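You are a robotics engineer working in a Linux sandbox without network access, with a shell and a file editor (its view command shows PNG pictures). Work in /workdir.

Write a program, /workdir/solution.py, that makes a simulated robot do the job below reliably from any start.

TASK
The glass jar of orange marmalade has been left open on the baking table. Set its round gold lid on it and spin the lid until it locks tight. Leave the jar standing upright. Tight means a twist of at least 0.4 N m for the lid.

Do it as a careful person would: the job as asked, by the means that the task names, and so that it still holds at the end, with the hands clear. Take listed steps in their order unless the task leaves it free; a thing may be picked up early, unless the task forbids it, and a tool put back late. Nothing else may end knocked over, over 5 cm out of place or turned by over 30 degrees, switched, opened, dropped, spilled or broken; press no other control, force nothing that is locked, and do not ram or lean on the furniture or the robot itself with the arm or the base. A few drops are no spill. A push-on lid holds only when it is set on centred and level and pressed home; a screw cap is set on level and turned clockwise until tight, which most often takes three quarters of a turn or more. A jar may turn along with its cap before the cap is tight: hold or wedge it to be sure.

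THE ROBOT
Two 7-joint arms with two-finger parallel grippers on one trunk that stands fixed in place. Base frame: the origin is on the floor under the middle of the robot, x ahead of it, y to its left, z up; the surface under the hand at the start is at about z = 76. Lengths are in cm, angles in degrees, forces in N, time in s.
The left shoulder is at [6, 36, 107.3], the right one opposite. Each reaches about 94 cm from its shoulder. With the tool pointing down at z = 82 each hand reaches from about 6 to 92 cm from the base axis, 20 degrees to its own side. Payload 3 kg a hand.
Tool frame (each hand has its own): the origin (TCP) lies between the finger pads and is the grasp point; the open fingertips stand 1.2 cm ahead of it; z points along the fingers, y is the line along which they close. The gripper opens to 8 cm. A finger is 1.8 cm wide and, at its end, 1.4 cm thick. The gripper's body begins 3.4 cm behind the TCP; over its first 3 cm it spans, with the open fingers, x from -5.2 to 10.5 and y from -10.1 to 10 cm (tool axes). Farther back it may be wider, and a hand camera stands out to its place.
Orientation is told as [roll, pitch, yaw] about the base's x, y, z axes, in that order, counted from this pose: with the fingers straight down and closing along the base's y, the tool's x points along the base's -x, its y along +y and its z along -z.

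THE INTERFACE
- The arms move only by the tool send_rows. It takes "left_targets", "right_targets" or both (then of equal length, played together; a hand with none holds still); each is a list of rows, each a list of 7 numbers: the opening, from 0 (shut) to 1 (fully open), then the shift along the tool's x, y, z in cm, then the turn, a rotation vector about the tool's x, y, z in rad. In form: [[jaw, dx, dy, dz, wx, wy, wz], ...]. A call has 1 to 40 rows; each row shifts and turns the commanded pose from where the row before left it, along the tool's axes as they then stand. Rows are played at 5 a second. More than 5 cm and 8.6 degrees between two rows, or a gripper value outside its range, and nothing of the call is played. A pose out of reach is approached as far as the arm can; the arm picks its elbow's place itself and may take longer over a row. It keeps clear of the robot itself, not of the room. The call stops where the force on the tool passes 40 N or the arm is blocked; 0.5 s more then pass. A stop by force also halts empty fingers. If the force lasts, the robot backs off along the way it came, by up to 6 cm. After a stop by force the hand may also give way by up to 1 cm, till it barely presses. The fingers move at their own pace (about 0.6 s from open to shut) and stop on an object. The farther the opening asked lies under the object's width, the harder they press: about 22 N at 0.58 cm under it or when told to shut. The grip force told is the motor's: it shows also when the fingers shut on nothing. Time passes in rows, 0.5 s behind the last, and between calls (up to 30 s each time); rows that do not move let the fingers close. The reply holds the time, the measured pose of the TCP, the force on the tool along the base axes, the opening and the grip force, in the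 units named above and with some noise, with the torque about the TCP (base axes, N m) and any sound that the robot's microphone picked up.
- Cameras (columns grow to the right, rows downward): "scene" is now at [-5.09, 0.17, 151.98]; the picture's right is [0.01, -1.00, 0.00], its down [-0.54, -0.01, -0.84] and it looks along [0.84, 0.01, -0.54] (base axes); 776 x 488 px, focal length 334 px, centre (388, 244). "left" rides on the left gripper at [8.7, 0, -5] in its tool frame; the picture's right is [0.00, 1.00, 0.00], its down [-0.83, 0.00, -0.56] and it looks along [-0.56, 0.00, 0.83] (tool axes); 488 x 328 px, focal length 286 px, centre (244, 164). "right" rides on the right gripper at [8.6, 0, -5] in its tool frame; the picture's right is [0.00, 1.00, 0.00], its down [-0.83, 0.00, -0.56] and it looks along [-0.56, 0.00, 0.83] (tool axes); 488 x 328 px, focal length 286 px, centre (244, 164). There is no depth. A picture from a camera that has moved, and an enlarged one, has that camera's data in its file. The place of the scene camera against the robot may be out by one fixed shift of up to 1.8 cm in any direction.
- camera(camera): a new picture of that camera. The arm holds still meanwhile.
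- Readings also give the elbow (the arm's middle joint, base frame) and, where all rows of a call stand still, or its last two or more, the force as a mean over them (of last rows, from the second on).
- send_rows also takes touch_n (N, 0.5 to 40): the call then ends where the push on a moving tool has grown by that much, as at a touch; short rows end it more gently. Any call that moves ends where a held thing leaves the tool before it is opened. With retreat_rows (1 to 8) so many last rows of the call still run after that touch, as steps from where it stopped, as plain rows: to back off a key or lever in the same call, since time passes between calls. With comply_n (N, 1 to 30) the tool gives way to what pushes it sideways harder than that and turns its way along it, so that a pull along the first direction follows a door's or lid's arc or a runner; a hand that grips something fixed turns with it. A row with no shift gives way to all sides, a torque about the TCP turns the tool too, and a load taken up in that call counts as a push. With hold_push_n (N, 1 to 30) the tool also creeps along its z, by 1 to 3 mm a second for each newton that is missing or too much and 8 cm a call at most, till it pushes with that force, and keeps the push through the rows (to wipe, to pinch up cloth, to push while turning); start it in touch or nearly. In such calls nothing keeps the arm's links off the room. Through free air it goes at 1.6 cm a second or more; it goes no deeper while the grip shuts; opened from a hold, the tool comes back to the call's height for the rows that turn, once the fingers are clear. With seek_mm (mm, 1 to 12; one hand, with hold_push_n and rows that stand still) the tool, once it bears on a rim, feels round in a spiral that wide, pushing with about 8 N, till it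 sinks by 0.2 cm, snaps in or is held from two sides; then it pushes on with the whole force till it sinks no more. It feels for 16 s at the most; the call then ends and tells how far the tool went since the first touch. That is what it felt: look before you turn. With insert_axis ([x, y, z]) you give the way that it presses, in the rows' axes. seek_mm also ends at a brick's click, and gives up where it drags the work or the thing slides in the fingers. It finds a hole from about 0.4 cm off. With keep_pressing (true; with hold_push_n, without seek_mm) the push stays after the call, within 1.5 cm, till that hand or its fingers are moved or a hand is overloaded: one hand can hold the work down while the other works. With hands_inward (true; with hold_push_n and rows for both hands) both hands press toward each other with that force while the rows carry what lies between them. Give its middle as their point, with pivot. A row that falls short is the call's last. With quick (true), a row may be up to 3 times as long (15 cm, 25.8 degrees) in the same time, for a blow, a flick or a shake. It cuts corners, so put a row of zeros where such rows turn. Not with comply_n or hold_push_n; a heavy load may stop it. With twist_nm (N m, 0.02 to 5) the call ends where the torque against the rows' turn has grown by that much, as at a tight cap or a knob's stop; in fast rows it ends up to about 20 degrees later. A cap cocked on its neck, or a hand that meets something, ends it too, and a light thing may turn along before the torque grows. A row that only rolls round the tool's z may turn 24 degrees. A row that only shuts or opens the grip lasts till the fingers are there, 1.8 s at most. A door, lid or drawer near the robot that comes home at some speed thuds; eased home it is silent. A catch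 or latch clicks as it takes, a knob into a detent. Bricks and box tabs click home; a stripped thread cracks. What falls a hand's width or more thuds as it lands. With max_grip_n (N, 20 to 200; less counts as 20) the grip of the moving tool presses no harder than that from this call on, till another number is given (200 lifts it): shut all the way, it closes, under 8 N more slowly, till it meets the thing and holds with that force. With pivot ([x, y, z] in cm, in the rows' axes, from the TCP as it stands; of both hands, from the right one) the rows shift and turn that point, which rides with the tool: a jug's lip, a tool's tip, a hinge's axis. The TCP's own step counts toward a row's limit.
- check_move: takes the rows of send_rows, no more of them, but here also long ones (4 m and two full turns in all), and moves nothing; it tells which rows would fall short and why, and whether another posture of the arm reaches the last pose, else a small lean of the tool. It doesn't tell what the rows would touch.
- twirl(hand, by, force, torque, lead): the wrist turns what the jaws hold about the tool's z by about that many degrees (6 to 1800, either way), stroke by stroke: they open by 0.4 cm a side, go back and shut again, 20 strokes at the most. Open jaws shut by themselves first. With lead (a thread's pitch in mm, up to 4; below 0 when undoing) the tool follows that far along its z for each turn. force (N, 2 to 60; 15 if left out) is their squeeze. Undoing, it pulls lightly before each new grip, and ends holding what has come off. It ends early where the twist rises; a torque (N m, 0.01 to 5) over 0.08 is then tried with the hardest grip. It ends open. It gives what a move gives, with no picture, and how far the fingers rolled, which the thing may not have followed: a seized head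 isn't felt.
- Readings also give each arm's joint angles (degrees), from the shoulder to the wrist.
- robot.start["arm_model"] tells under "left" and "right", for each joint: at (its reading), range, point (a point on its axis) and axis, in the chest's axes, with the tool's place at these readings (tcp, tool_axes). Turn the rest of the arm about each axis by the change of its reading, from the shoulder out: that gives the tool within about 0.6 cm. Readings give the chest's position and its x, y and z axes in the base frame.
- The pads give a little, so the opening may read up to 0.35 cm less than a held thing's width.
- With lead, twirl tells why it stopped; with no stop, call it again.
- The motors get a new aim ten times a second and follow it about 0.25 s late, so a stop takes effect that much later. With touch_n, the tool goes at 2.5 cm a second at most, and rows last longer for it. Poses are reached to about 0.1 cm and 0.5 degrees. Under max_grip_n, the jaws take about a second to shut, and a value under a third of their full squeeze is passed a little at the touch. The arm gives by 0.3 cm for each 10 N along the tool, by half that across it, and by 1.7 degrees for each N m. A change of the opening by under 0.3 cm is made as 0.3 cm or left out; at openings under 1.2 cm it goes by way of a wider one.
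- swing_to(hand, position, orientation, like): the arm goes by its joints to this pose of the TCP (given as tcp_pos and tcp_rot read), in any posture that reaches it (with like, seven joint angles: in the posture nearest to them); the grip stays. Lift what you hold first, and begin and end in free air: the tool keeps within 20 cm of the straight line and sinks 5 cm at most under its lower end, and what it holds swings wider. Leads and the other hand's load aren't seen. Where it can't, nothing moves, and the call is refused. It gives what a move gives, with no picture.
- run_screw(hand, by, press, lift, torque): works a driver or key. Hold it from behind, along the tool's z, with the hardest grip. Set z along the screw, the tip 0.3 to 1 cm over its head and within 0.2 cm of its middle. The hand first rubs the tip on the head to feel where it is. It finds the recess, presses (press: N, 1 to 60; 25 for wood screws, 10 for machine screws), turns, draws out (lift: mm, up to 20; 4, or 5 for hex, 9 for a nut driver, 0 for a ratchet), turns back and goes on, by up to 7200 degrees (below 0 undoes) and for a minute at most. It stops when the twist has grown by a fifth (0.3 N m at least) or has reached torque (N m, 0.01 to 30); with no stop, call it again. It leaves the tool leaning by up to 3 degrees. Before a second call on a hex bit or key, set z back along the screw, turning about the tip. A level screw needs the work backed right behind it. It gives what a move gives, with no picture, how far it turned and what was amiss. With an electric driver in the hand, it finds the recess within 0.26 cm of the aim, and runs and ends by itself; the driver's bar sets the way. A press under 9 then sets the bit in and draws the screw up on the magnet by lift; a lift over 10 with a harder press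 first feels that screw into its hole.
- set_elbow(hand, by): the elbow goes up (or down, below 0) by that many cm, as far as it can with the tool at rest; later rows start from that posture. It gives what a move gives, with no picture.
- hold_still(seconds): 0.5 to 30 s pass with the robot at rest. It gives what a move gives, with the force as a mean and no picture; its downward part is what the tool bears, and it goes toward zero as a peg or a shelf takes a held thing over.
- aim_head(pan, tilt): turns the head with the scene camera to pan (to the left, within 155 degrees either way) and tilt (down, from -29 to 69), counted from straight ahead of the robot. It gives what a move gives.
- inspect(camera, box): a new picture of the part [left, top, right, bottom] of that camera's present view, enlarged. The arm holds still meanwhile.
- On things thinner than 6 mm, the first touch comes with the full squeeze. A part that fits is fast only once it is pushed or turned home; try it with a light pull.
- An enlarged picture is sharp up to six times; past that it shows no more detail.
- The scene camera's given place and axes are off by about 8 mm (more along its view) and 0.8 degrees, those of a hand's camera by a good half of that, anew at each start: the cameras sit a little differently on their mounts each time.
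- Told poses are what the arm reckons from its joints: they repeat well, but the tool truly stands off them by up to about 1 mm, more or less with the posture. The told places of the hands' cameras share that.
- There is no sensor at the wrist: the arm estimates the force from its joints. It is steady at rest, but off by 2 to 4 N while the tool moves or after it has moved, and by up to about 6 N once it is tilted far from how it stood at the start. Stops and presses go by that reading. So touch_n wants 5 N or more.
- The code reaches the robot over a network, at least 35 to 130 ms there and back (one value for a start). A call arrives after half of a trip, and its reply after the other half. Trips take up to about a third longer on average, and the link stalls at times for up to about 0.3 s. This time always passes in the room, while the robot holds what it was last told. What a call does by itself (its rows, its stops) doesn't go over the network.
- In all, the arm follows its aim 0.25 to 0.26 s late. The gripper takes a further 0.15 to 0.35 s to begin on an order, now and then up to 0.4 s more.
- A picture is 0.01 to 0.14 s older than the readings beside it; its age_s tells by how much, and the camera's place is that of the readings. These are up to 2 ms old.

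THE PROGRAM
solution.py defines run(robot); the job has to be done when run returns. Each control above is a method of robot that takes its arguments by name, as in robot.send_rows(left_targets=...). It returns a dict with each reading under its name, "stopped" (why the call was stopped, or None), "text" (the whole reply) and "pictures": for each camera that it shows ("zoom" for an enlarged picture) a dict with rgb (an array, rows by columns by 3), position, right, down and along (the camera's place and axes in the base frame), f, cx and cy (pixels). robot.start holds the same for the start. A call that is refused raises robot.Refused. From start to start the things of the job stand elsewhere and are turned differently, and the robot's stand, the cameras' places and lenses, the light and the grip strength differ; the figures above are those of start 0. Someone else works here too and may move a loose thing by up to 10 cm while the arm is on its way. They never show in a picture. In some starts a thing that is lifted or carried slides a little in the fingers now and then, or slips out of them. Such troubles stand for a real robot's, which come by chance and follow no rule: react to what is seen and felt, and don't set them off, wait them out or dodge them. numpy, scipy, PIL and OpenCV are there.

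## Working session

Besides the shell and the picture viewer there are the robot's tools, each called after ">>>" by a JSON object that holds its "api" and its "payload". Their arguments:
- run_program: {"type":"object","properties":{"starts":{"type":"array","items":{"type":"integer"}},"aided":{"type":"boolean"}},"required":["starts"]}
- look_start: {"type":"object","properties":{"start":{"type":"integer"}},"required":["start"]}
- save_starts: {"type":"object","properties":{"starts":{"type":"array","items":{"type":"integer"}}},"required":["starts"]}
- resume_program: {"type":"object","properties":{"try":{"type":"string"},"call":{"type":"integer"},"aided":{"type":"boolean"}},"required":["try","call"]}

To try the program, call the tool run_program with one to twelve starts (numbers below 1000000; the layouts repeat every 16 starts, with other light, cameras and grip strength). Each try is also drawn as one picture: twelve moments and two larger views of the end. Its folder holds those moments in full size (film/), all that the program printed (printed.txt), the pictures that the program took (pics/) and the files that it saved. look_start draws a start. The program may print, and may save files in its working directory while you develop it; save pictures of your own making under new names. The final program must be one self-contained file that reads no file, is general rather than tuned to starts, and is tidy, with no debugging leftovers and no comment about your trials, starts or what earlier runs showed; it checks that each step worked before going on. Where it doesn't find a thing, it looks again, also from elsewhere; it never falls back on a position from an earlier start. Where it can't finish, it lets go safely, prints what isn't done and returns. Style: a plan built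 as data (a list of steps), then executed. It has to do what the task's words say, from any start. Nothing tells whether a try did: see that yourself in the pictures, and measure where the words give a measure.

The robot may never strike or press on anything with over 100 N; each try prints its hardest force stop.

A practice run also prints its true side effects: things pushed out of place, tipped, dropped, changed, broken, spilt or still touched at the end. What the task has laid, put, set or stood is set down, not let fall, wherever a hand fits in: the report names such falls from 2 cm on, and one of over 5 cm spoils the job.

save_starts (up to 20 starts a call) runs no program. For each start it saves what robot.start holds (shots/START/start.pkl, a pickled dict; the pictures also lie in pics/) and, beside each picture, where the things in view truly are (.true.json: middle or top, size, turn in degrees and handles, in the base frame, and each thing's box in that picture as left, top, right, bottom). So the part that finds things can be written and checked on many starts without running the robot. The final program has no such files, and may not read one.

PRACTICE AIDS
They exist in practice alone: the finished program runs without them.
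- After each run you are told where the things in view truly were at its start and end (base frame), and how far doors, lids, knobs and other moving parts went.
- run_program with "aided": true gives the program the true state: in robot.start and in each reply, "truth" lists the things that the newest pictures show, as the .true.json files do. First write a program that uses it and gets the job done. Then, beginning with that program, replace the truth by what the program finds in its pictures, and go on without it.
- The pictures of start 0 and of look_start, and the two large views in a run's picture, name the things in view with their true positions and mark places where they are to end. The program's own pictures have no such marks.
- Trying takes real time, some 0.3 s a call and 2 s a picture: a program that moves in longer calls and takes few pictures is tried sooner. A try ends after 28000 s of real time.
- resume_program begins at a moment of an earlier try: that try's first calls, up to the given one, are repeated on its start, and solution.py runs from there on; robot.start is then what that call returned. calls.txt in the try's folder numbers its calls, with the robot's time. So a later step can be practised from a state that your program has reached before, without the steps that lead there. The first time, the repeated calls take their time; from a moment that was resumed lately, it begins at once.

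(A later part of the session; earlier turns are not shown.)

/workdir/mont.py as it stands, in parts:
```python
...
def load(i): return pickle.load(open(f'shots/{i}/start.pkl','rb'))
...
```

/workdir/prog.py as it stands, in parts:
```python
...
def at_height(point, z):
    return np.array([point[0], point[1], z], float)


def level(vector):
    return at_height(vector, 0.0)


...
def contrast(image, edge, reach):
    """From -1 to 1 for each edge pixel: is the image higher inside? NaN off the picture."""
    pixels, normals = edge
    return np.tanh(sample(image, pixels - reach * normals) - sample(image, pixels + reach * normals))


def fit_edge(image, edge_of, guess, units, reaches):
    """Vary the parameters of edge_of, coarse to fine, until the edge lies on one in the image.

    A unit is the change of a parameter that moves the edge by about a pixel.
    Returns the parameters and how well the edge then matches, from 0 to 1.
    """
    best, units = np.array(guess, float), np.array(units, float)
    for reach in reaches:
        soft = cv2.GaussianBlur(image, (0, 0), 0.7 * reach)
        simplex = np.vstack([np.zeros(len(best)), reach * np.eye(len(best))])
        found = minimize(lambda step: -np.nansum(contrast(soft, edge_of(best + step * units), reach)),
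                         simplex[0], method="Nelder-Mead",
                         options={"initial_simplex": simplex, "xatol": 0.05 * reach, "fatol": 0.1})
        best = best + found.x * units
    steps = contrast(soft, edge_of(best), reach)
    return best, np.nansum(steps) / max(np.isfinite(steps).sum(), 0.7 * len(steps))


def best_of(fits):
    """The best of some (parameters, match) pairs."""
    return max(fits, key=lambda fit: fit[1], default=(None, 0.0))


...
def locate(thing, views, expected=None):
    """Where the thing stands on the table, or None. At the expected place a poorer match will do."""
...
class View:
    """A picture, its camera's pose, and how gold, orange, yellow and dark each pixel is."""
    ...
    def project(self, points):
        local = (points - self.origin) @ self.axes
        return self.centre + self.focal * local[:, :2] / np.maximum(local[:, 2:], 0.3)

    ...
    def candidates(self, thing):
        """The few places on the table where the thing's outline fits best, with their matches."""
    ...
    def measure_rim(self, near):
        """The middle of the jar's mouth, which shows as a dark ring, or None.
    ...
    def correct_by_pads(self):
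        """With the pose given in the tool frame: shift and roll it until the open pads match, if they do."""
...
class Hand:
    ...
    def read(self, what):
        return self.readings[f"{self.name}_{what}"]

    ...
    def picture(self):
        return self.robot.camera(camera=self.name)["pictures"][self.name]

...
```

```bash
cd /workdir && cat dev.py; echo ------; cat t6.py; echo ------; cat data.py; echo -----; cat t5.py; echo ----; cat summ.py; ls runs
```

```text
# ---- development wrapper
import pickle as _p, contextlib as _c, traceback as _t, sys as _s
_run = run
class _Spy:
    def __init__(s, r):
        s.r = r; s.start = r.start; s.Refused = r.Refused; s.log = []; s.last = r.start; s.known = {}; s.note(r.start)
    def note(s, rep):
        seen = {it['name']: it for it in rep.get('truth') or [] if it['name'] in ('lid', 'jam jar')}
        s.known.update(seen); return seen
    def __getattr__(s, name):
        def call(**k):
            rep = getattr(s.r, name)(**k)
            f = _s._getframe(1); st = []
            while f: st.append(f.f_code.co_name); f = f.f_back
            where = '/'.join(n for n in st[::-1] if hasattr(Job, n) and n[0] != '_')
            if name == 'camera':
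                seen = s.note(rep); cam = k['camera']; job = _JOB[0]
                s.log.append(dict(tag=where, cam=cam, pic=rep['pictures'][cam], rep={a: b for a, b in s.last.items() if a not in ('pictures', 'truth', 'arm_model')}, truth=seen, known=dict(s.known), mount=getattr(job, cam).mount if cam != 'scene' else None, rim=job.rim))
                print('#', len(s.log) - 1, where, cam, [(a, v['centre'], v['yaw'], v['tilt']) for a, v in seen.items()])
            elif name == 'send_rows':
                s.last = rep; h = 'left' if 'left_targets' in k else 'right'
                odd = [l for l in rep['text'].split('\n') if ':' not in l or 'reach' in l or 'sound' in l or 'seek_mm' in k]
                print(f"t={rep['t']}", where, h, rep[h + '_tcp_pos'], rep[h + '_tcp_rot'], 'F', rep[h + '_wrist_force'], 'gap', rep[h + '_finger_gap'], rep[h + '_grip_force'], '!! %s' % odd if odd else '', 'STOP ' + rep['stopped'][:110] if rep['stopped'] else '')
            return rep
        return call
_JOB = []
_init = Job.__init__
def _spy_init(self, *a): _JOB[:] = [self]; _init(self, *a)
Job.__init__ = _spy_init
_ml = View.measure_lid
def _spy_ml(self, near):
    s = _ml(self, near); rim = _JOB[0].rim
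    print('lid', s and ((s.middle - rim).round(2), round(length(s.tilt), 1))); return s
View.measure_lid = _spy_ml
_tw = Job.twist
def _spy_tw(self):
    v = _tw(self); print('tw %.2f' % v); return v
Job.twist = _spy_tw
_FAULTS = {}
def run(robot):
    spy = _Spy(robot)
    with open('trace.txt', 'w') as f, _c.redirect_stdout(f):
        try:
            fault = _FAULTS.get(tuple(round(float(x)) for x in robot.start['left_tcp_pos']))
            if fault: print('Fault', fault); eval(fault)
            _run(spy)
        except Exception: print('ERR', _t.format_exc()[-600:].replace('\n', ' | '))
        finally: _p.dump(spy.log, open('log.pkl', 'wb'))
    print(''.join(l[:200].rstrip() + '\n' for l in open('trace.txt') if l.startswith(('Fault', 'ERR', 'Done', 'Not done', 'Could not'))))
------
from t4 import *
import glob,pickle,sys
from multiprocessing import Pool
def score(image, edge, reach):
    s=contrast(image,edge,reach); return np.nansum(s)/max(np.isfinite(s).sum(),.7*len(s))
def fe(image, edge_of, guess, units, reaches):
    best, units = np.array(guess, float), np.array(units, float)
    for reach in reaches:
        soft = cv2.GaussianBlur(image, (0, 0), 0.7 * reach)
        simplex = np.vstack([np.zeros(len(best)), reach * np.eye(len(best))])
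        found = minimize(lambda step: -score(soft, edge_of(best + step * units), reach), simplex[0], method="Nelder-Mead", options={"initial_simplex": simplex, "xatol": 0.05 * reach, "fatol": 0.0006})
        best = best + found.x * units
    return best,-found.fun
def ml(self, near, fit, direct):
    def edge(pose):
        tilt = turned(level(pose[3:])) if len(pose) > 3 else np.eye(3)
        return self.outline(LID.shape @ tilt.T + near + self.axes @ pose[:3])
    units = self.pixel_size(near) * np.array([1, 1, 2, 25, 25])
    def settle(guess,r):
        shift, _ = fit(self.gold, edge, guess, units[:3], r)
        pose, g = fit(self.gold, edge, [*shift, 0, 0], units, [6, 4])
        pose, y = fit(self.yellow, edge, pose, units, [3, 1.5, 1.5])
        return pose,(g+y)/2
    fits=[settle([0,0,0],[6] if direct else [24,12,6])]+[settle(g,[24,12,6]) for g in ([.5,0,0],[-.5,0,0],[0,.5,0],[0,-.5,0])]
    pose,m=best_of(f for f in fits if length(f[0][:3])<2.5)
    return near + self.axes @ pose[:3], length(pose[3:]), m, sum(length(f[0][:3]-pose[:3])<.05 for f in fits)
def one(d):
    cv2.setNumThreads(1); L=pickle.load(open(d+'/log.pkl','rb')); o=[]
    for tag,dz in (('line_up',None),('spin_lid/check',-.3)):
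        ee=[e for e in L if tag in e['tag']]
        if not ee: continue
        e=ee[0]; v=V(e); near=np.array(e['rep']['right_tcp_pos'])-.8*UP if dz is None else e['rim']+dz*UP
        a=ml(v,near,fit_edge,True); b=ml(v,near,fe,False)
        o.append('t %.1f/%.1f true %s m %.2f/%.2f n %d/%d d %.2f'%(a[1],b[1],e['known']['lid']['tilt'],a[2],b[2],a[3],b[3],length(a[0]-b[0])))
    return d[5:]+' '+' | '.join(o)
with Pool(2) as p: print('\n'.join(p.map(one,sorted(glob.glob('runs/01[78]_*')+glob.glob('runs/020_start1[1459]')+glob.glob('runs/019_start[35678]')))))
------
import pickle,glob,numpy as np,cv2
def logs(pat=('runs/010_*','runs/011_*')):
    return {d[5:]:pickle.load(open(d+'/log.pkl','rb')) for p in pat for d in sorted(glob.glob(p))}
def sheet(ims,cols,sc,out='mine/t.png',names=None):
    o=[]
    for k,i in enumerate(ims):
        c=cv2.resize(np.ascontiguousarray(i[...,::-1]),(int(ims[0].shape[1]*sc),int(ims[0].shape[0]*sc)),interpolation=cv2.INTER_AREA if sc<1 else cv2.INTER_CUBIC)
        if names: cv2.putText(c,str(names[k]),(3,12),0,0.4,(0,0,255),1)
        o.append(c)
    while len(o)%cols: o.append(o[0]*0)
    cv2.imwrite(out,np.vstack([np.hstack(o[i:i+cols]) for i in range(0,len(o),cols)]))
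def mounts(L):
    from vis import View,rot_of,calibrate
    C=pickle.load(open('mine/C.pkl','rb')); out={}
    for k in L:
        kk=[c[0] for c in C if c[0].split('start')[1]==k.split('start')[1]][0]
        base=pickle.load(open('runs/'+kk+'/log.pkl','rb')) if kk not in L else L[kk]
        for cam,tag in(('left','jar2'),('right','lid2')):
            e=[e for e in base if e['tag']==tag][-1]; r=e['rep']; v=View(e['pic'],C[kk,cam]); pos,rot=np.array(r[cam+'_tcp_pos']),rot_of(r[cam+'_tcp_rot'])
            out[k,cam]=((v.origin-pos)@rot,rot.T@v.axes)
    return out
def view_of(e,M,k):
    from vis import View,rot_of
    v=View(e['pic']); cam=e['cam']
    if cam!='scene':
        r=e['rep']; pos,rot=np.array(r[cam+'_tcp_pos']),rot_of(r[cam+'_tcp_rot']); v.origin=pos+rot@M[k,cam][0]; v.axes=rot@M[k,cam][1]
    return v
-----
from t4 import *
L=logs(('runs/014_*','runs/015_*','runs/016_*'))
for k in L:
    o=[]
    for e in [e for e in L[k] if e['tag'].endswith('see_rim')][-2:]:
        v=V(e); near=at_height(np.array(e['rep']['left_tcp_pos'])+.7*bearing(-65),86.3)
        def ring(shift):
            middle = near + v.axes @ shift
            pixels, normals = v.outline(RIM_INSIDE + middle, 120)
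            return joined(v.outline(RIM_OUTSIDE + middle), (pixels, -normals))
        p=v.measure_rim(near); m=v.match
        fits=[]
        for dz in (-.2,-.1,0,.1,.2):
          for da in (-.1,0,.1):
            g=(p-near+dz*UP+da*bearing(-65))@v.axes
            s,mm=fit_edge(v.dark,ring,g,v.pixel_size(near)*np.array([1,1,2]),[1.5,1.5]); fits.append((mm,near+v.axes@s))
        mm,q=max(fits,key=lambda f:f[0])
        o.append('z %.2f m %.2f -> %s z %.2f m %.2f |'%(p[2]-86.3,m,(H@(q-p)).round(2),q[2]-86.3,mm))
    print(k,*o)
----
import sys,glob,re
for d in sorted(glob.glob(sys.argv[1]),key=lambda d:(d.split('_')[0],int(d.split('start')[1]))):
    t=open(d+'/trace.txt').read().replace('\n ',' ')
    o=[]
    for l in t.split('\n'):
        if l.startswith(('lid','tw','Could','Fault','Done','Not')): o.append(re.sub(r'\s+',' ',re.sub(r'array|[(),]|^lid|^tw','',l[:90])).replace('[ ','[').replace('0.','.').strip())
    g=re.findall(r'pick_lid right.* gap (5\.\d+|6\.\d+) ([\d.]+)',t)
    snd=[l[l.index('!!'):][:90] for l in t.split('\n') if '!!' in l]
    print(d[5:],'grip',g[0][1] if g else None,re.findall(r't=([\d.]+)',t)[-1],' '.join(o),snd)
002_start3
003_start3
004_start10
005_start0
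006_start0
007_start0
008_start0
009_start10
010_start1
010_start2
010_start6
011_start0
011_start11
011_start12
011_start13
011_start14
011_start15
011_start3
011_start4
011_start5
011_start7
011_start8
011_start9
012_start12
013_start12
014_start16
014_start17
014_start18
014_start19
015_start20
015_start21
015_start22
015_start23
015_start24
015_start25
015_start26
015_start27
015_start28
015_start29
015_start30
015_start31
016_start1001
016_start10011
016_start11012
016_start12016
016_start2002
016_start3003
016_start4004
016_start5005
016_start6006
016_start7007
016_start8008
016_start9010
017_start0
017_start1
017_start12
017_start2
017_start3
018_start10
018_start11
018_start13
018_start15
018_start2
018_start4
018_start5
018_start9
019_start0
019_start10
019_start11
019_start12
019_start13
019_start14
019_start3
019_start5
019_start6
019_start7
019_start8
019_start9
020_start0
020_start11
020_start12
020_start13
020_start14
020_start15
020_start2
020_start4
020_start5
020_start9
```

```bash
cd /workdir && cp prog.py prog_v2.py && cat t4.py && python - <<'E'
s=open('prog.py').read()
old=s[s.index('def fit_edge('):s.index('def best_of(')]
new='''def edge_match(image, edge, reach):
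    """The mean contrast along an edge, of which a part may lie off the picture."""
    steps = contrast(image, edge, reach)
    return np.nansum(steps) / max(np.isfinite(steps).sum(), 0.7 * len(steps))


def fit_edge(image, edge_of, guess, units, reaches):
    """Vary the parameters of edge_of, coarse to fine, until the edge lies on one in the image.

    A unit is the change of a parameter that moves the edge by about a pixel.
    Returns the parameters and how well the edge then matches, from 0 to 1.
    """
    best, units = np.array(guess, float), np.array(units, float)
    for reach in reaches:
        soft = cv2.GaussianBlur(image, (0, 0), 0.7 * reach)
        simplex = np.vstack([np.zeros(len(best)), reach * np.eye(len(best))])
        found = minimize(lambda step: -edge_match(soft, edge_of(best + step * units), reach),
                         simplex[0], method="Nelder-Mead",
                         options={"initial_simplex": simplex, "xatol": 0.05 * reach, "fatol": 0.0006})
        best = best + found.x * units
    return best, -found.fun


'''
s=s.replace(old,new)
open('prog.py','w').write(s)
E
cat > t10.py <<'E'
import pickle,glob,sys,numpy as np,cv2
import prog as N, prog_v2 as O
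from multiprocessing import Pool
from scipy.spatial.transform import Rotation
def view(M,e):
    r=e['rep'];cam=e['cam'];pos=np.array(r[cam+'_tcp_pos']);ax=Rotation.from_euler('xyz',r[cam+'_tcp_rot'],degrees=True).as_matrix()@M.FINGERS_DOWN
    if e['tag'].endswith('survey') and e['mount'] is None:
        p=e['pic'];a=np.column_stack([p['right'],p['down'],p['along']])
        return M.View(p,(p['position']-pos)@ax,ax.T@a),pos,ax
    o,a=e['mount'];return M.View(e['pic'],pos+ax@o,ax@a),pos,ax
def one(d):
    cv2.setNumThreads(1);L=pickle.load(open(d+'/log.pkl','rb'));out=[]
    for e in L:
        tag=e['tag'];res=[]
        if e['cam']=='scene':continue
        for M in (O,N):
            v,pos,ax=view(M,e)
            if e['mount'] is None:
                ok=v.correct_by_pads();res.append(('pads',v.origin if ok else None))
            elif tag.endswith('see_rim'):
                res.append(('rim',v.measure_rim(M.at_height(pos+.7*M.level(ax[:,2]),86.3))))
            elif tag.endswith('survey'):
                a,b=M.locate(M.JAR,[v]),M.locate(M.LID,[v]);res.append(('sjar',a));res.append(('slid',b))
            elif tag.endswith(('hold_jar','leave_jar')): res.append(('jar',M.locate(M.JAR,[v])))
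            elif tag.endswith('pick_lid'): res.append(('lid',M.locate(M.LID,[v])))
        n=len(res)//2
        for (k,a),(_,b) in zip(res[:n],res[n:]):
            out.append((k,d,tag,None if a is None and b is None else ('old only' if b is None else 'new only') if a is None or b is None else float(np.linalg.norm(a-b))))
    return out
if __name__=='__main__':
    with Pool(2) as p: R=sum(p.map(one,sorted(glob.glob('runs/01[678]_*'))),[])
    for k in ('pads','rim','sjar','slid','jar','lid'):
        v=[r[3] for r in R if r[0]==k];f=[x for x in v if isinstance(x,float)]
        print(k,len(v),'none',sum(x is None for x in v),'max %.3f'%max(f),[ (r[1][5:],r[3]) for r in R if r[0]==k and (isinstance(r[3],str) or (r[3] or 0)>.08)])
E
nproc; time python t10.py
```

```text
from data import *; import prog as P, time, collections
from prog import *
from vis import rot_of
def V(e):
    cam=e['cam']; r=e['rep']; pos,rot=np.array(r[cam+'_tcp_pos']),rot_of(r[cam+'_tcp_rot']); return View(e['pic'],pos+rot@e['mount'][0],rot@e['mount'][1])
H=np.array([bearing(-65),bearing(25),UP])
if __name__=='__main__':
  L=logs(('runs/014_*','runs/015_*','runs/016_start2002'))
  ims=[]
  for k in L:
    o=[]
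    for e in L[k]:
        if e['tag'].endswith('see_rim'):
            v=V(e); near=at_height(np.array(e['rep']['left_tcp_pos'])+.7*bearing(-65),86.3); p=v.measure_rim(near)
            T=at_height(e['known']['jam jar']['centre'],86.3) if e['known'] else near
            o.append('%s %.2f'%((H@(p-T)).round(2),v.match))
    print(k,*o)
    if k[-2:] in('19','02'):
        im=v.__dict__; img=cv2.resize(e['pic']['rgb'],None,fx=2,fy=2)
        ee=[e for e in L[k] if e['tag']=='seat_lid/see_rim'][-1]; img=cv2.resize(ee['pic']['rgb'],None,fx=2,fy=2,interpolation=cv2.INTER_CUBIC)
        for q in np.vstack([v.outline(RIM_OUTSIDE+p)[0],v.outline(RIM_INSIDE+p)[0]]): cv2.circle(img,tuple(np.round(q*2+.5).astype(int)),1,(0,255,0),-1)
        ims.append(img)
        ee=[e for e in L[k] if e['tag']=='seat_lid' and e['cam']=='left'][-1]; v=V(ee); c,t=v.measure_lid(p); print('lid',H@(c-T),t)
        img=cv2.resize(ee['pic']['rgb'],None,fx=2,fy=2,interpolation=cv2.INTER_CUBIC)
        for q in v.outline(LID.shape+c)[0]: cv2.circle(img,tuple(np.round(q*2+.5).astype(int)),1,(0,255,0),-1)
        ims.append(img)
  sheet(ims,2,.8)
2
pads 50 none 0 max 0.018 []
rim 64 none 0 max 0.002 []
sjar 58 none 7 max 0.063 []
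slid 58 none 8 max 1.584 [('016_start9010', 1.5842527314878518), ('018_start5', 0.11981249715514815)]
jar 100 none 0 max 0.005 []
lid 58 none 0 max 0.000 []
real	0m44.024s
user	1m24.097s
sys	0m0.265s
```

```bash
cd /workdir && cat > t11.py <<'E'
from t10 import *
for d in ('runs/016_start9010','runs/018_start5'):
    L=pickle.load(open(d+'/log.pkl','rb'))
    for e in L:
        if e['tag'].endswith('survey') and e['mount'] is not None:
            for M in (O,N):
                v,_,_=view(M,e); print(d,e['cam'],M.__name__,[(p.round(2)[:2].tolist(),round(m,2),v.project(p[None]).round().tolist()) for p,m in v.candidates(M.LID)])
    print([l for l in open(d+'/printed.txt')][:6])
E
python t11.py; ls runs/016_start9010
```

```text
runs/016_start9010 left prog_v2 [([78.27, -13.13], np.float64(0.57), [[23.0, 208.0]]), ([77.35, -14.38], np.float64(0.5), [[13.0, 203.0]]), ([77.36, -14.37], np.float64(0.5), [[13.0, 203.0]])]
runs/016_start9010 left prog [([77.37, -14.43], np.float64(0.51), [[13.0, 204.0]]), ([77.37, -14.43], np.float64(0.51), [[13.0, 204.0]]), ([77.36, -14.43], np.float64(0.51), [[13.0, 203.0]])]
runs/016_start9010 right prog_v2 [([77.62, -13.02], np.float64(0.82), [[261.0, 207.0]]), ([77.64, -13.03], np.float64(0.82), [[261.0, 207.0]]), ([77.63, -13.03], np.float64(0.82), [[261.0, 207.0]])]
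runs/016_start9010 right prog [([77.62, -13.02], np.float64(0.82), [[261.0, 207.0]]), ([77.64, -13.03], np.float64(0.82), [[261.0, 207.0]]), ([77.63, -13.03], np.float64(0.82), [[261.0, 207.0]])]
['Done.\n', '\n']
runs/018_start5 left prog_v2 [([73.25, -12.8], np.float32(0.75), [[7.0, 188.0]]), ([73.26, -12.81], np.float32(0.75), [[7.0, 188.0]]), ([73.27, -12.81], np.float32(0.75), [[7.0, 188.0]])]
runs/018_start5 left prog [([73.25, -12.8], np.float64(0.75), [[7.0, 188.0]]), ([73.31, -12.7], np.float64(0.76), [[8.0, 188.0]]), ([73.32, -12.74], np.float64(0.75), [[8.0, 188.0]])]
runs/018_start5 right prog_v2 [([73.07, -12.99], np.float64(0.81), [[266.0, 186.0]]), ([73.07, -12.99], np.float64(0.81), [[266.0, 186.0]]), ([73.07, -12.99], np.float64(0.81), [[266.0, 186.0]])]
runs/018_start5 right prog [([73.07, -12.99], np.float64(0.81), [[266.0, 186.0]]), ([73.07, -12.99], np.float64(0.81), [[266.0, 186.0]]), ([73.07, -12.99], np.float64(0.81), [[266.0, 186.0]])]
['Fault tilt(8)\n', 'Done: the lid is tight and the jar stands upright.\n', '\n']
calls.txt
film
film.png
log.pkl
pics
printed.txt
solution.py
trace.txt
```

```bash
cd /workdir && awk 'length>120' prog.py; cp prog.py solution.py && python -c "import solution" && md5sum solution.py
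```

```text
91b444c5ebb0ae5e0c9a097432e56081  solution.py
```

>>> {"api": "run_program", "payload": {"starts": [20000,20017,20034,20051,20068,20085,20102,20119,20136,20153,20170,20187]}}

```text
start 20000: the program ran to its end; ended at 129 s after 81 calls; force stops 0; side effects: none; picture: runs/021_start20000/film.png
truly, at the start (base frame, cm): jam jar middle [61.0, -6.1, 81.1], turned 2.0 degrees; lid middle [73.0, -8.0, 76.7], turned -90.0 degrees; dough ball middle [95.0, 13.4, 77.4]; dough ball middle [96.2, 9.0, 77.3]; dough ball middle [96.1, 3.9, 77.4]; dough ball middle [99.9, 13.3, 77.4]; dough ball middle [99.7, 9.4, 77.2]; dough ball middle [91.4, -5.3, 77.3]; tray of dough balls middle [96.6, 2.5, 77.4], turned -87.0 degrees; dough ball middle [96.1, -0.5, 77.2]
truly, at the end (base frame, cm): jam jar middle [61.0, -6.2, 81.1], turned 2.0 degrees; lid middle [61.0, -6.2, 85.9], turned -53.0 degrees
Done: the lid is tight and the jar stands upright.

start 20017: the program ran to its end; ended at 222 s after 117 calls; force stops 0; side effects: none; picture: runs/021_start20017/film.png
truly, at the start (base frame, cm): jam jar middle [79.1, 31.9, 81.1], turned 85.0 degrees; lid middle [78.0, -8.0, 76.7], turned -90.0 degrees
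truly, at the end (base frame, cm): jam jar middle [79.6, 31.2, 81.1], turned 83.0 degrees; lid middle [79.6, 31.2, 85.9], turned 2.0 degrees; spare baking tray middle [102.5, 49.0, 77.4], turned -92.0 degrees
Could not pick up the lid: it slipped out of the fingers.
Done: the lid is tight and the jar stands upright.

start 20034: the program ran to its end; ended at 125 s after 77 calls; force stops 0; side effects: none; picture: runs/021_start20034/film.png
truly, at the start (base frame, cm): jam jar middle [72.9, -1.4, 81.1], turned 23.0 degrees; lid middle [78.0, -13.0, 76.7], turned -90.0 degrees
truly, at the end (base frame, cm): jam jar middle [72.9, -1.5, 81.1], turned 21.0 degrees; lid middle [72.9, -1.5, 85.9], turned -3.0 degrees; dough ball middle [100.0, 8.4, 77.4]; dough ball middle [101.2, 4.0, 77.3]; dough ball middle [101.1, -1.1, 77.4]; dough ball middle [96.4, -10.3, 77.3]
Done: the lid is tight and the jar stands upright.

start 20051: the program ran to its end; ended at 148 s after 99 calls; force stops 0; side effects: none; picture: runs/021_start20051/film.png
truly, at the start (base frame, cm): jam jar middle [62.3, 24.4, 81.1], turned 16.0 degrees; lid middle [73.0, -3.0, 76.7], turned -90.0 degrees
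truly, at the end (base frame, cm): jam jar middle [62.0, 24.4, 81.1], turned 12.0 degrees; lid middle [62.0, 24.4, 85.9], turned -4.0 degrees
Done: the lid is tight and the jar stands upright.

start 20068: the program ran to its end; ended at 125 s after 80 calls; force stops 0; side effects: none; picture: runs/021_start20068/film.png
truly, at the start (base frame, cm): jam jar middle [57.4, 15.3, 81.1], turned 128.0 degrees; lid middle [73.0, -8.0, 76.7], turned -90.0 degrees
truly, at the end (base frame, cm): jam jar middle [57.4, 15.3, 81.1], turned 128.0 degrees; lid middle [57.4, 15.3, 85.9], turned -2.0 degrees
Done: the lid is tight and the jar stands upright.

start 20085: the program ran to its end; ended at 130 s after 84 calls; force stops 0; side effects: none; picture: runs/021_start20085/film.png
truly, at the start (base frame, cm): jam jar middle [62.0, 11.0, 81.1], turned 72.0 degrees; lid middle [73.0, -13.0, 76.7], turned -90.0 degrees
truly, at the end (base frame, cm): jam jar middle [62.0, 10.9, 81.1], turned 69.0 degrees; lid middle [62.0, 10.9, 85.9], turned -2.0 degrees
Done: the lid is tight and the jar stands upright.

start 20102: the program ran to its end; ended at 144 s after 84 calls; force stops 0; side effects: none; picture: runs/021_start20102/film.png
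truly, at the start (base frame, cm): jam jar middle [70.8, 23.6, 81.1], turned -87.0 degrees; lid middle [73.0, -13.0, 76.7], turned -90.0 degrees; dough ball middle [91.4, -10.3, 77.3]; dough ball middle [93.2, -15.6, 77.3]
truly, at the end (base frame, cm): jam jar middle [71.2, 23.2, 81.1], turned -89.0 degrees; lid middle [71.2, 23.2, 85.9], turned -2.0 degrees; spare baking tray middle [97.5, 44.0, 77.4], turned -92.0 degrees
Done: the lid is tight and the jar stands upright.

start 20119: the program ran to its end; ended at 144 s after 85 calls; force stops 0; side effects: none; picture: runs/021_start20119/film.png
truly, at the start (base frame, cm): jam jar middle [75.0, 10.3, 81.1], turned 160.0 degrees; lid middle [73.0, -3.0, 76.7], turned -90.0 degrees; dough ball middle [93.2, -5.6, 77.3]; dough ball middle [91.4, -0.3, 77.3]; dough ball middle [95.0, 18.4, 77.4]; dough ball middle [97.3, -5.3, 77.4]; dough ball middle [96.2, 14.0, 77.3]; dough piece middle [100.1, -17.1, 77.0]; dough ball middle [96.1, -0.6, 77.4]
truly, at the end (base frame, cm): jam jar middle [74.9, 10.1, 81.1], turned 156.0 degrees; lid middle [74.9, 10.1, 85.9], turned -1.0 degrees; dough ball middle [95.0, 18.4, 77.4]; dough ball middle [96.2, 14.0, 77.3]; dough ball middle [96.1, 8.9, 77.4]; dough ball middle [99.9, 18.3, 77.4]; dough ball middle [91.4, -0.3, 77.3]; dough ball middle [99.7, 14.4, 77.2]; tray of dough balls middle [96.6, 7.5, 77.4], turned -87.0 degrees; dough ball middle [96.1, 4.5, 77.2]; dough ball middle [100.2, 10.3, 77.3]; dough ball middle [96.1, -0.6, 77.4]; dough ball middle [104.0, 19.0, 77.3]; dough ball middle [100.7, 4.7, 77.3]
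Done: the lid is tight and the jar stands upright.

start 20136: the program ran to its end; ended at 142 s after 86 calls; force stops 0; side effects: none; picture: runs/021_start20136/film.png
truly, at the start (base frame, cm): jam jar middle [59.8, 26.6, 81.1], turned 147.0 degrees; lid middle [68.0, -8.0, 76.7], turned -90.0 degrees; dough ball middle [86.4, -5.2, 77.3]; dough ball middle [88.2, -10.6, 77.3]; dough ball middle [91.1, -5.5, 77.4]; dough ball middle [91.1, -0.5, 77.2]; dough ball middle [92.4, -10.3, 77.4]
truly, at the end (base frame, cm): jam jar middle [60.0, 26.1, 81.1], turned 143.0 degrees; lid middle [60.0, 26.1, 85.9], turned -3.0 degrees; dough ball middle [86.4, -5.2, 77.3]; dough ball middle [88.2, -10.6, 77.3]
Done: the lid is tight and the jar stands upright.

start 20153: the program ran to its end; ended at 130 s after 82 calls; force stops 0; side effects: none; picture: runs/021_start20153/film.png
truly, at the start (base frame, cm): jam jar middle [67.1, 4.3, 81.1], turned 126.0 degrees; lid middle [73.0, -8.0, 76.7], turned -90.0 degrees
truly, at the end (base frame, cm): jam jar middle [67.1, 4.3, 81.1], turned 126.0 degrees; lid middle [67.1, 4.3, 85.9], turned -1.0 degrees; dough ball middle [95.0, 13.4, 77.4]
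Done: the lid is tight and the jar stands upright.

start 20170: the program ran to its end; ended at 119 s after 77 calls; force stops 0; side effects: none; picture: runs/021_start20170/film.png
truly, at the start (base frame, cm): jam jar middle [65.8, -1.8, 81.1], turned -30.0 degrees; lid middle [68.0, -13.0, 76.7], turned -90.0 degrees; dough ball middle [90.0, 8.4, 77.4]; dough ball middle [91.2, 4.1, 77.3]; dough ball middle [94.9, 8.3, 77.4]; spare baking tray middle [92.5, 44.0, 77.4], turned -92.0 degrees; dough ball middle [94.7, 4.4, 77.2]; dough ball middle [91.1, -1.1, 77.4]; dough ball middle [86.4, -10.2, 77.3]
truly, at the end (base frame, cm): jam jar middle [65.8, -1.8, 81.1], turned -31.0 degrees; lid middle [65.8, -1.8, 85.9], turned -1.0 degrees; dough ball middle [90.0, 8.4, 77.4]; dough ball middle [91.2, 4.1, 77.3]; dough ball middle [91.1, -1.1, 77.4]; dough ball middle [86.4, -10.2, 77.3]; tray of dough balls middle [91.6, -2.4, 77.4], turned -87.0 degrees; dough ball middle [91.1, -5.5, 77.2]; dough ball middle [88.2, -15.6, 77.3]; dough ball middle [94.9, 8.3, 77.4]; dough ball middle [94.7, 4.4, 77.2]
Done: the lid is tight and the jar stands upright.

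start 20187: the program ran to its end; ended at 132 s after 82 calls; force stops 0; side effects: none; picture: runs/021_start20187/film.png
truly, at the start (base frame, cm): jam jar middle [67.8, 1.0, 81.1], turned 170.0 degrees; lid middle [73.0, -8.0, 76.7], turned -90.0 degrees; dough ball middle [93.2, -10.6, 77.3]; dough ball middle [91.4, -5.3, 77.3]; dough ball middle [95.0, 13.4, 77.4]; dough ball middle [97.3, -10.3, 77.4]; dough piece middle [100.1, -22.1, 77.0]
truly, at the end (base frame, cm): jam jar middle [67.8, 1.0, 81.1], turned 163.0 degrees; lid middle [67.8, 1.0, 85.9], turned -12.0 degrees; dough ball middle [95.0, 13.4, 77.4]; dough ball middle [96.2, 9.0, 77.3]; dough ball middle [91.4, -5.3, 77.3]
Done: the lid is tight and the jar stands upright.
```

View /workdir/runs/021_start20000/film.png

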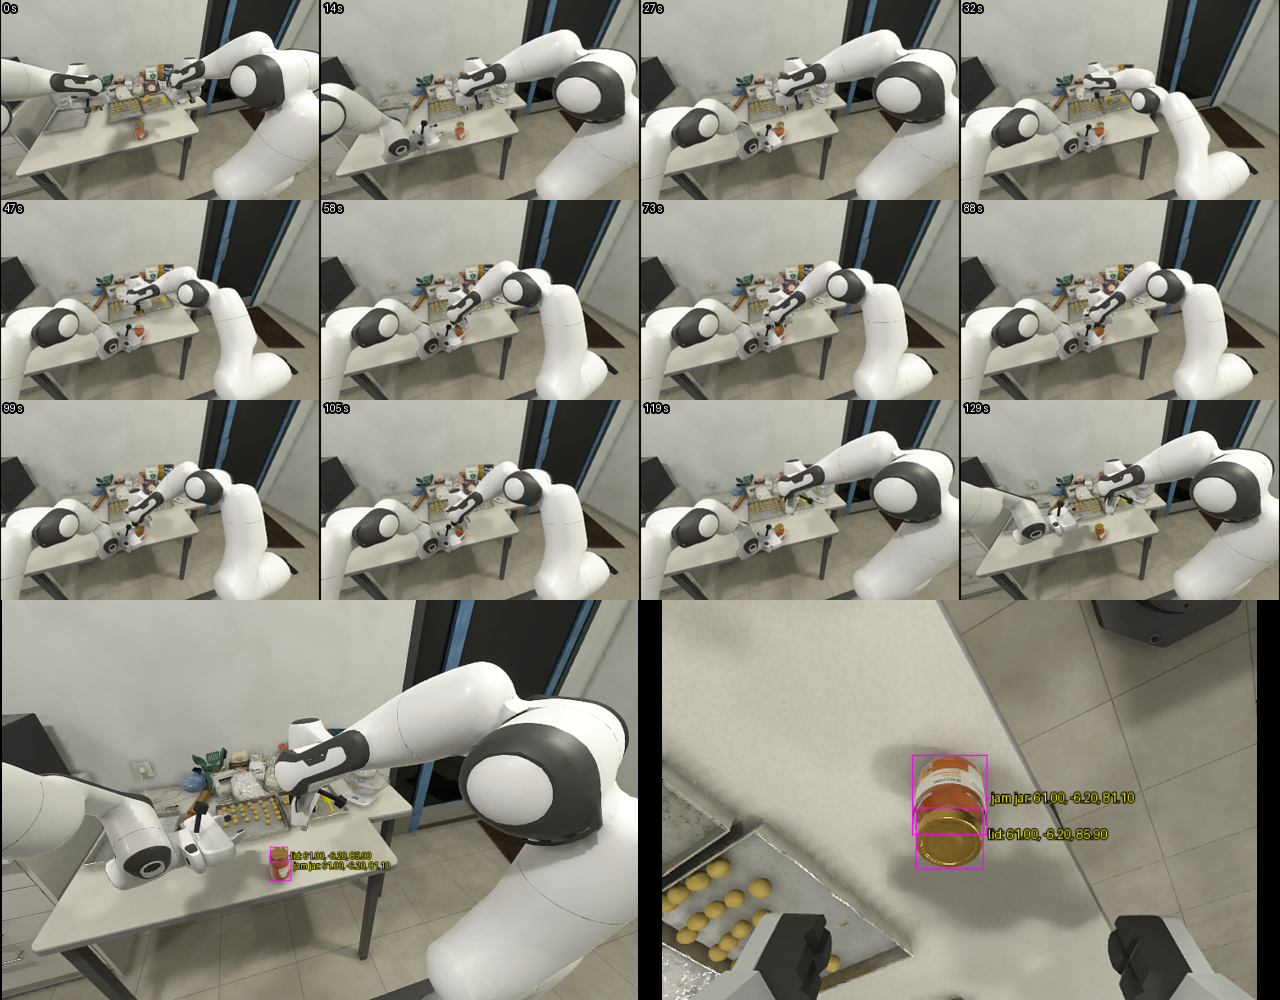

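```bash
cd /workdir && cut -c1-220 runs/021_start20000/calls.txt | sed -n 18,85p; ls runs/021_start20000
```

```text
18 32.5 s send_rows
19 32.6 s camera
20 33.6 s send_rows
21 40.2 s send_rows
22 40.3 s camera
23 41.2 s send_rows
24 43.0 s send_rows
25 44.7 s send_rows
26 46.7 s send_rows
27 46.8 s camera
28 49.2 s send_rows
29 50.4 s send_rows
30 50.5 s camera
31 51.7 s send_rows
32 51.7 s camera
33 52.9 s send_rows
34 53.0 s camera
35 56.0 s send_rows
36 56.1 s camera
37 57.7 s send_rows
38 57.8 s camera
39 60.2 s send_rows
40 61.9 s send_rows
41 67.5 s send_rows
42 69.6 s send_rows
43 72.8 s send_rows
44 73.6 s send_rows
45 75.3 s send_rows
46 80.9 s send_rows
47 81.9 s send_rows
48 85.0 s send_rows
49 85.8 s send_rows
50 87.6 s send_rows
51 92.4 s send_rows
52 93.6 s send_rows
53 94.4 s send_rows
54 94.5 s camera
55 96.2 s send_rows
56 98.0 s send_rows
57 99.0 s send_rows
58 100.0 s send_rows
59 101.0 s send_rows
60 102.0 s send_rows
61 103.0 s send_rows
62 104.0 s send_rows
63 105.0 s send_rows
64 106.0 s send_rows
65 107.0 s send_rows
66 108.0 s send_rows
67 109.0 s send_rows
68 109.9 s send_rows
69 110.9 s send_rows
70 112.1 s send_rows
71 112.9 s send_rows
72 113.0 s camera
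73 114.7 s send_rows
74 116.5 s send_rows
75 118.6 s send_rows
76 119.6 s send_rows
77 122.6 s send_rows
78 122.7 s camera
79 123.5 s send_rows
80 126.5 s send_rows
81 128.6 s send_rows
calls.txt
film
film.png
pics
printed.txt
solution.py
```

```bash
cd /workdir && ls runs/021_start20000/pics | head -50; python - <<'E'
import json,glob,numpy as np
for f in sorted(glob.glob('runs/021_start20000/pics/*right.json')):
    j=json.load(open(f)); k=[v for a,v in j.items() if 'right' in a][0]
    print(f[-16:], round(float(np.degrees(np.arctan2(-k[0],k[1]))),1))
print(j)
E
```

```text
000_left.json
000_left.png
000_right.json
000_right.png
000_scene.json
000_scene.png
003_left.json
003_left.png
004_left.json
004_left.png
005_right.json
005_right.png
006_right.json
006_right.png
011_left.json
011_left.png
013_left.json
013_left.png
016_left.json
016_left.png
021_left.json
021_left.png
024_right.json
024_right.png
028_right.json
028_right.png
034_left.json
034_left.png
037_left.json
037_left.png
039_left.json
039_left.png
042_left.json
042_left.png
044_left.json
044_left.png
047_left.json
047_left.png
068_left.json
068_left.png
089_left.json
089_left.png
096_left.json
096_left.png
s/000_right.json 0.0
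s/005_right.json 0.0
s/006_right.json 0.0
s/024_right.json 175.1
s/028_right.json 174.9
{'position': [81.45, -8.71, 87.06], 'right': [-0.0895, -0.996, -0.0024], 'down': [-0.822, 0.0725, 0.5647], 'along': [-0.5623, 0.0526, -0.8252], 'f': 285.6, 'cx': 244.0, 'cy': 164.0, 'age_s': 0.082}
```

View /workdir/runs/021_start20017/film.png

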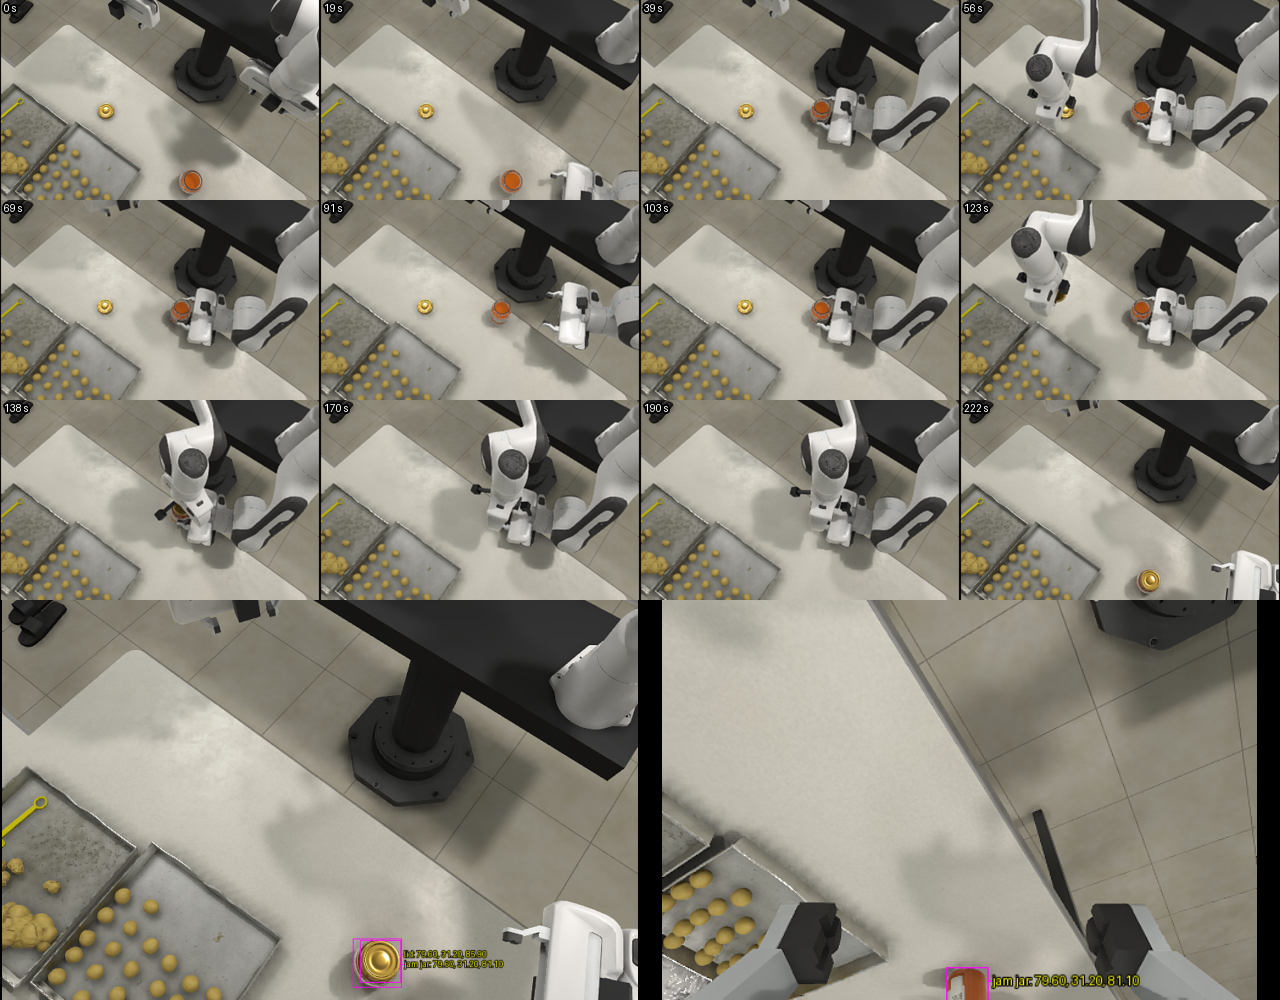

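```bash
cd /workdir && python summ.py 'runs/01[67]_*' | sed -E 's/\[[^]]*\] [0-9.]+ //g' | cut -c1-200; python - <<'E'
import json,glob,numpy as np,cv2
from PIL import Image
ims=[]
for d in ('runs/021_start20017','runs/021_start20034'):
    f=sorted(glob.glob(d+'/pics/*_left.json'))[2]; j=json.load(open(f)); im=cv2.imread(f[:-4]+'png')
    A=np.array([j['right'],j['down'],j['along']]); o=np.array(j['position'])
    for x in (54,56,58,60,62):
        P=np.array([[x,y,76] for y in (-10,20)]); l=(P-o)@A.T; p=(l[:,:2]/l[:,2:]*j['f']+[j['cx'],j['cy']]).round().astype(int)
        cv2.line(im,tuple(p[0]),tuple(p[1]),(0,0,255),1); cv2.putText(im,str(x),tuple(p[1]),0,.35,(255,0,0),1)
    ims.append(cv2.resize(im,None,fx=1.4,fy=1.4))
cv2.imwrite('mine/t.png',np.hstack(ims))
E
```

```text
016_start1001 grip 26.6 101.0 ists [.52 .65 .7 .8 .9 ] Done. []
016_start2002 grip 40.1 102.6 ists [.45 .66 .72 .73 .78 .81 .88 1.32] Done. []
016_start3003 grip 29.2 107.8 ists [.59 .84 .69 .57 .52 .63 .54 .89 .84 .82 .81 .76 .68 .86 1.02] Done. []
016_start4004 grip 29.7 105.9 ists [.44 .72 .68 .72 .78 .8 .83 .82 1.32] Done. []
016_start5005 grip 39.2 100.8 ists [.6 .57 .56 .6 .68 .72 .7 .68 1.35] Done. []
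016_start6006 grip 44.2 123.6 ists [.43 .52 .54 .56 .67 .64 .74 .66 1.12] Done. []
016_start7007 grip 24.7 111.1 ists [.53 .62 .56 .61 .64 .64 .6 .62 .53 .46 .42 .4 .36 .25 .2 .41 . Done. []
016_start8008 grip 28.5 118.3 ists [.46 .5 .68 .72 .69 .72 .68 1.03] Done. []
016_start9010 grip 29.6 102.7 ists [.66 .62 .74 .7 .79 .72 .84 .72 .91] Done. []
016_start10011 grip 34.9 100.7 ists [.56 .6 .64 .64 .77 .69 .44 .57 .8 .82 .82 .8 1.02] Done. []
016_start11012 grip 29.6 110.1 ists [.48 .5 .47 .51 .59 .66 .64 .69 .76 .88 .74 .74 .76 .66 .59 .56 . Done. []
016_start12016 grip 38.7 115.7 ists [.47 .54 .57 .59 .72 .75 .8 .72 .72 1.33] Done. []
017_start0 grip 21.7 122.5 .10 .52 .61 .68 .68 .83 .82 .82 .83 .80 .94 .89 .91 .83 Done: the lid is tight and the jar stands upright. []
017_start1 grip 40.2 147.2 .26 .60 .90 1.02 .89 .96 .95 1.07 1.27 Done: the lid is tight and the jar stands upright. []
017_start2 grip 38.5 117.3 .01 .51 .57 .63 .69 .74 .73 .74 .77 1.10 Done: the lid is tight and the jar stands upright. []
017_start3 grip 25.7 141.0 .00 .39 .45 .73 .73 .70 .75 .79 .88 .89 .79 .85 .83 .91 Done: the lid is tight and the jar stands upright. []
017_start12 grip 20.9 125.6 .02 .50 .54 .62 .67 .72 .72 .69 .76 .72 .68 .66 .56 .40 Done: the lid is tight and the jar stands upright. []
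```

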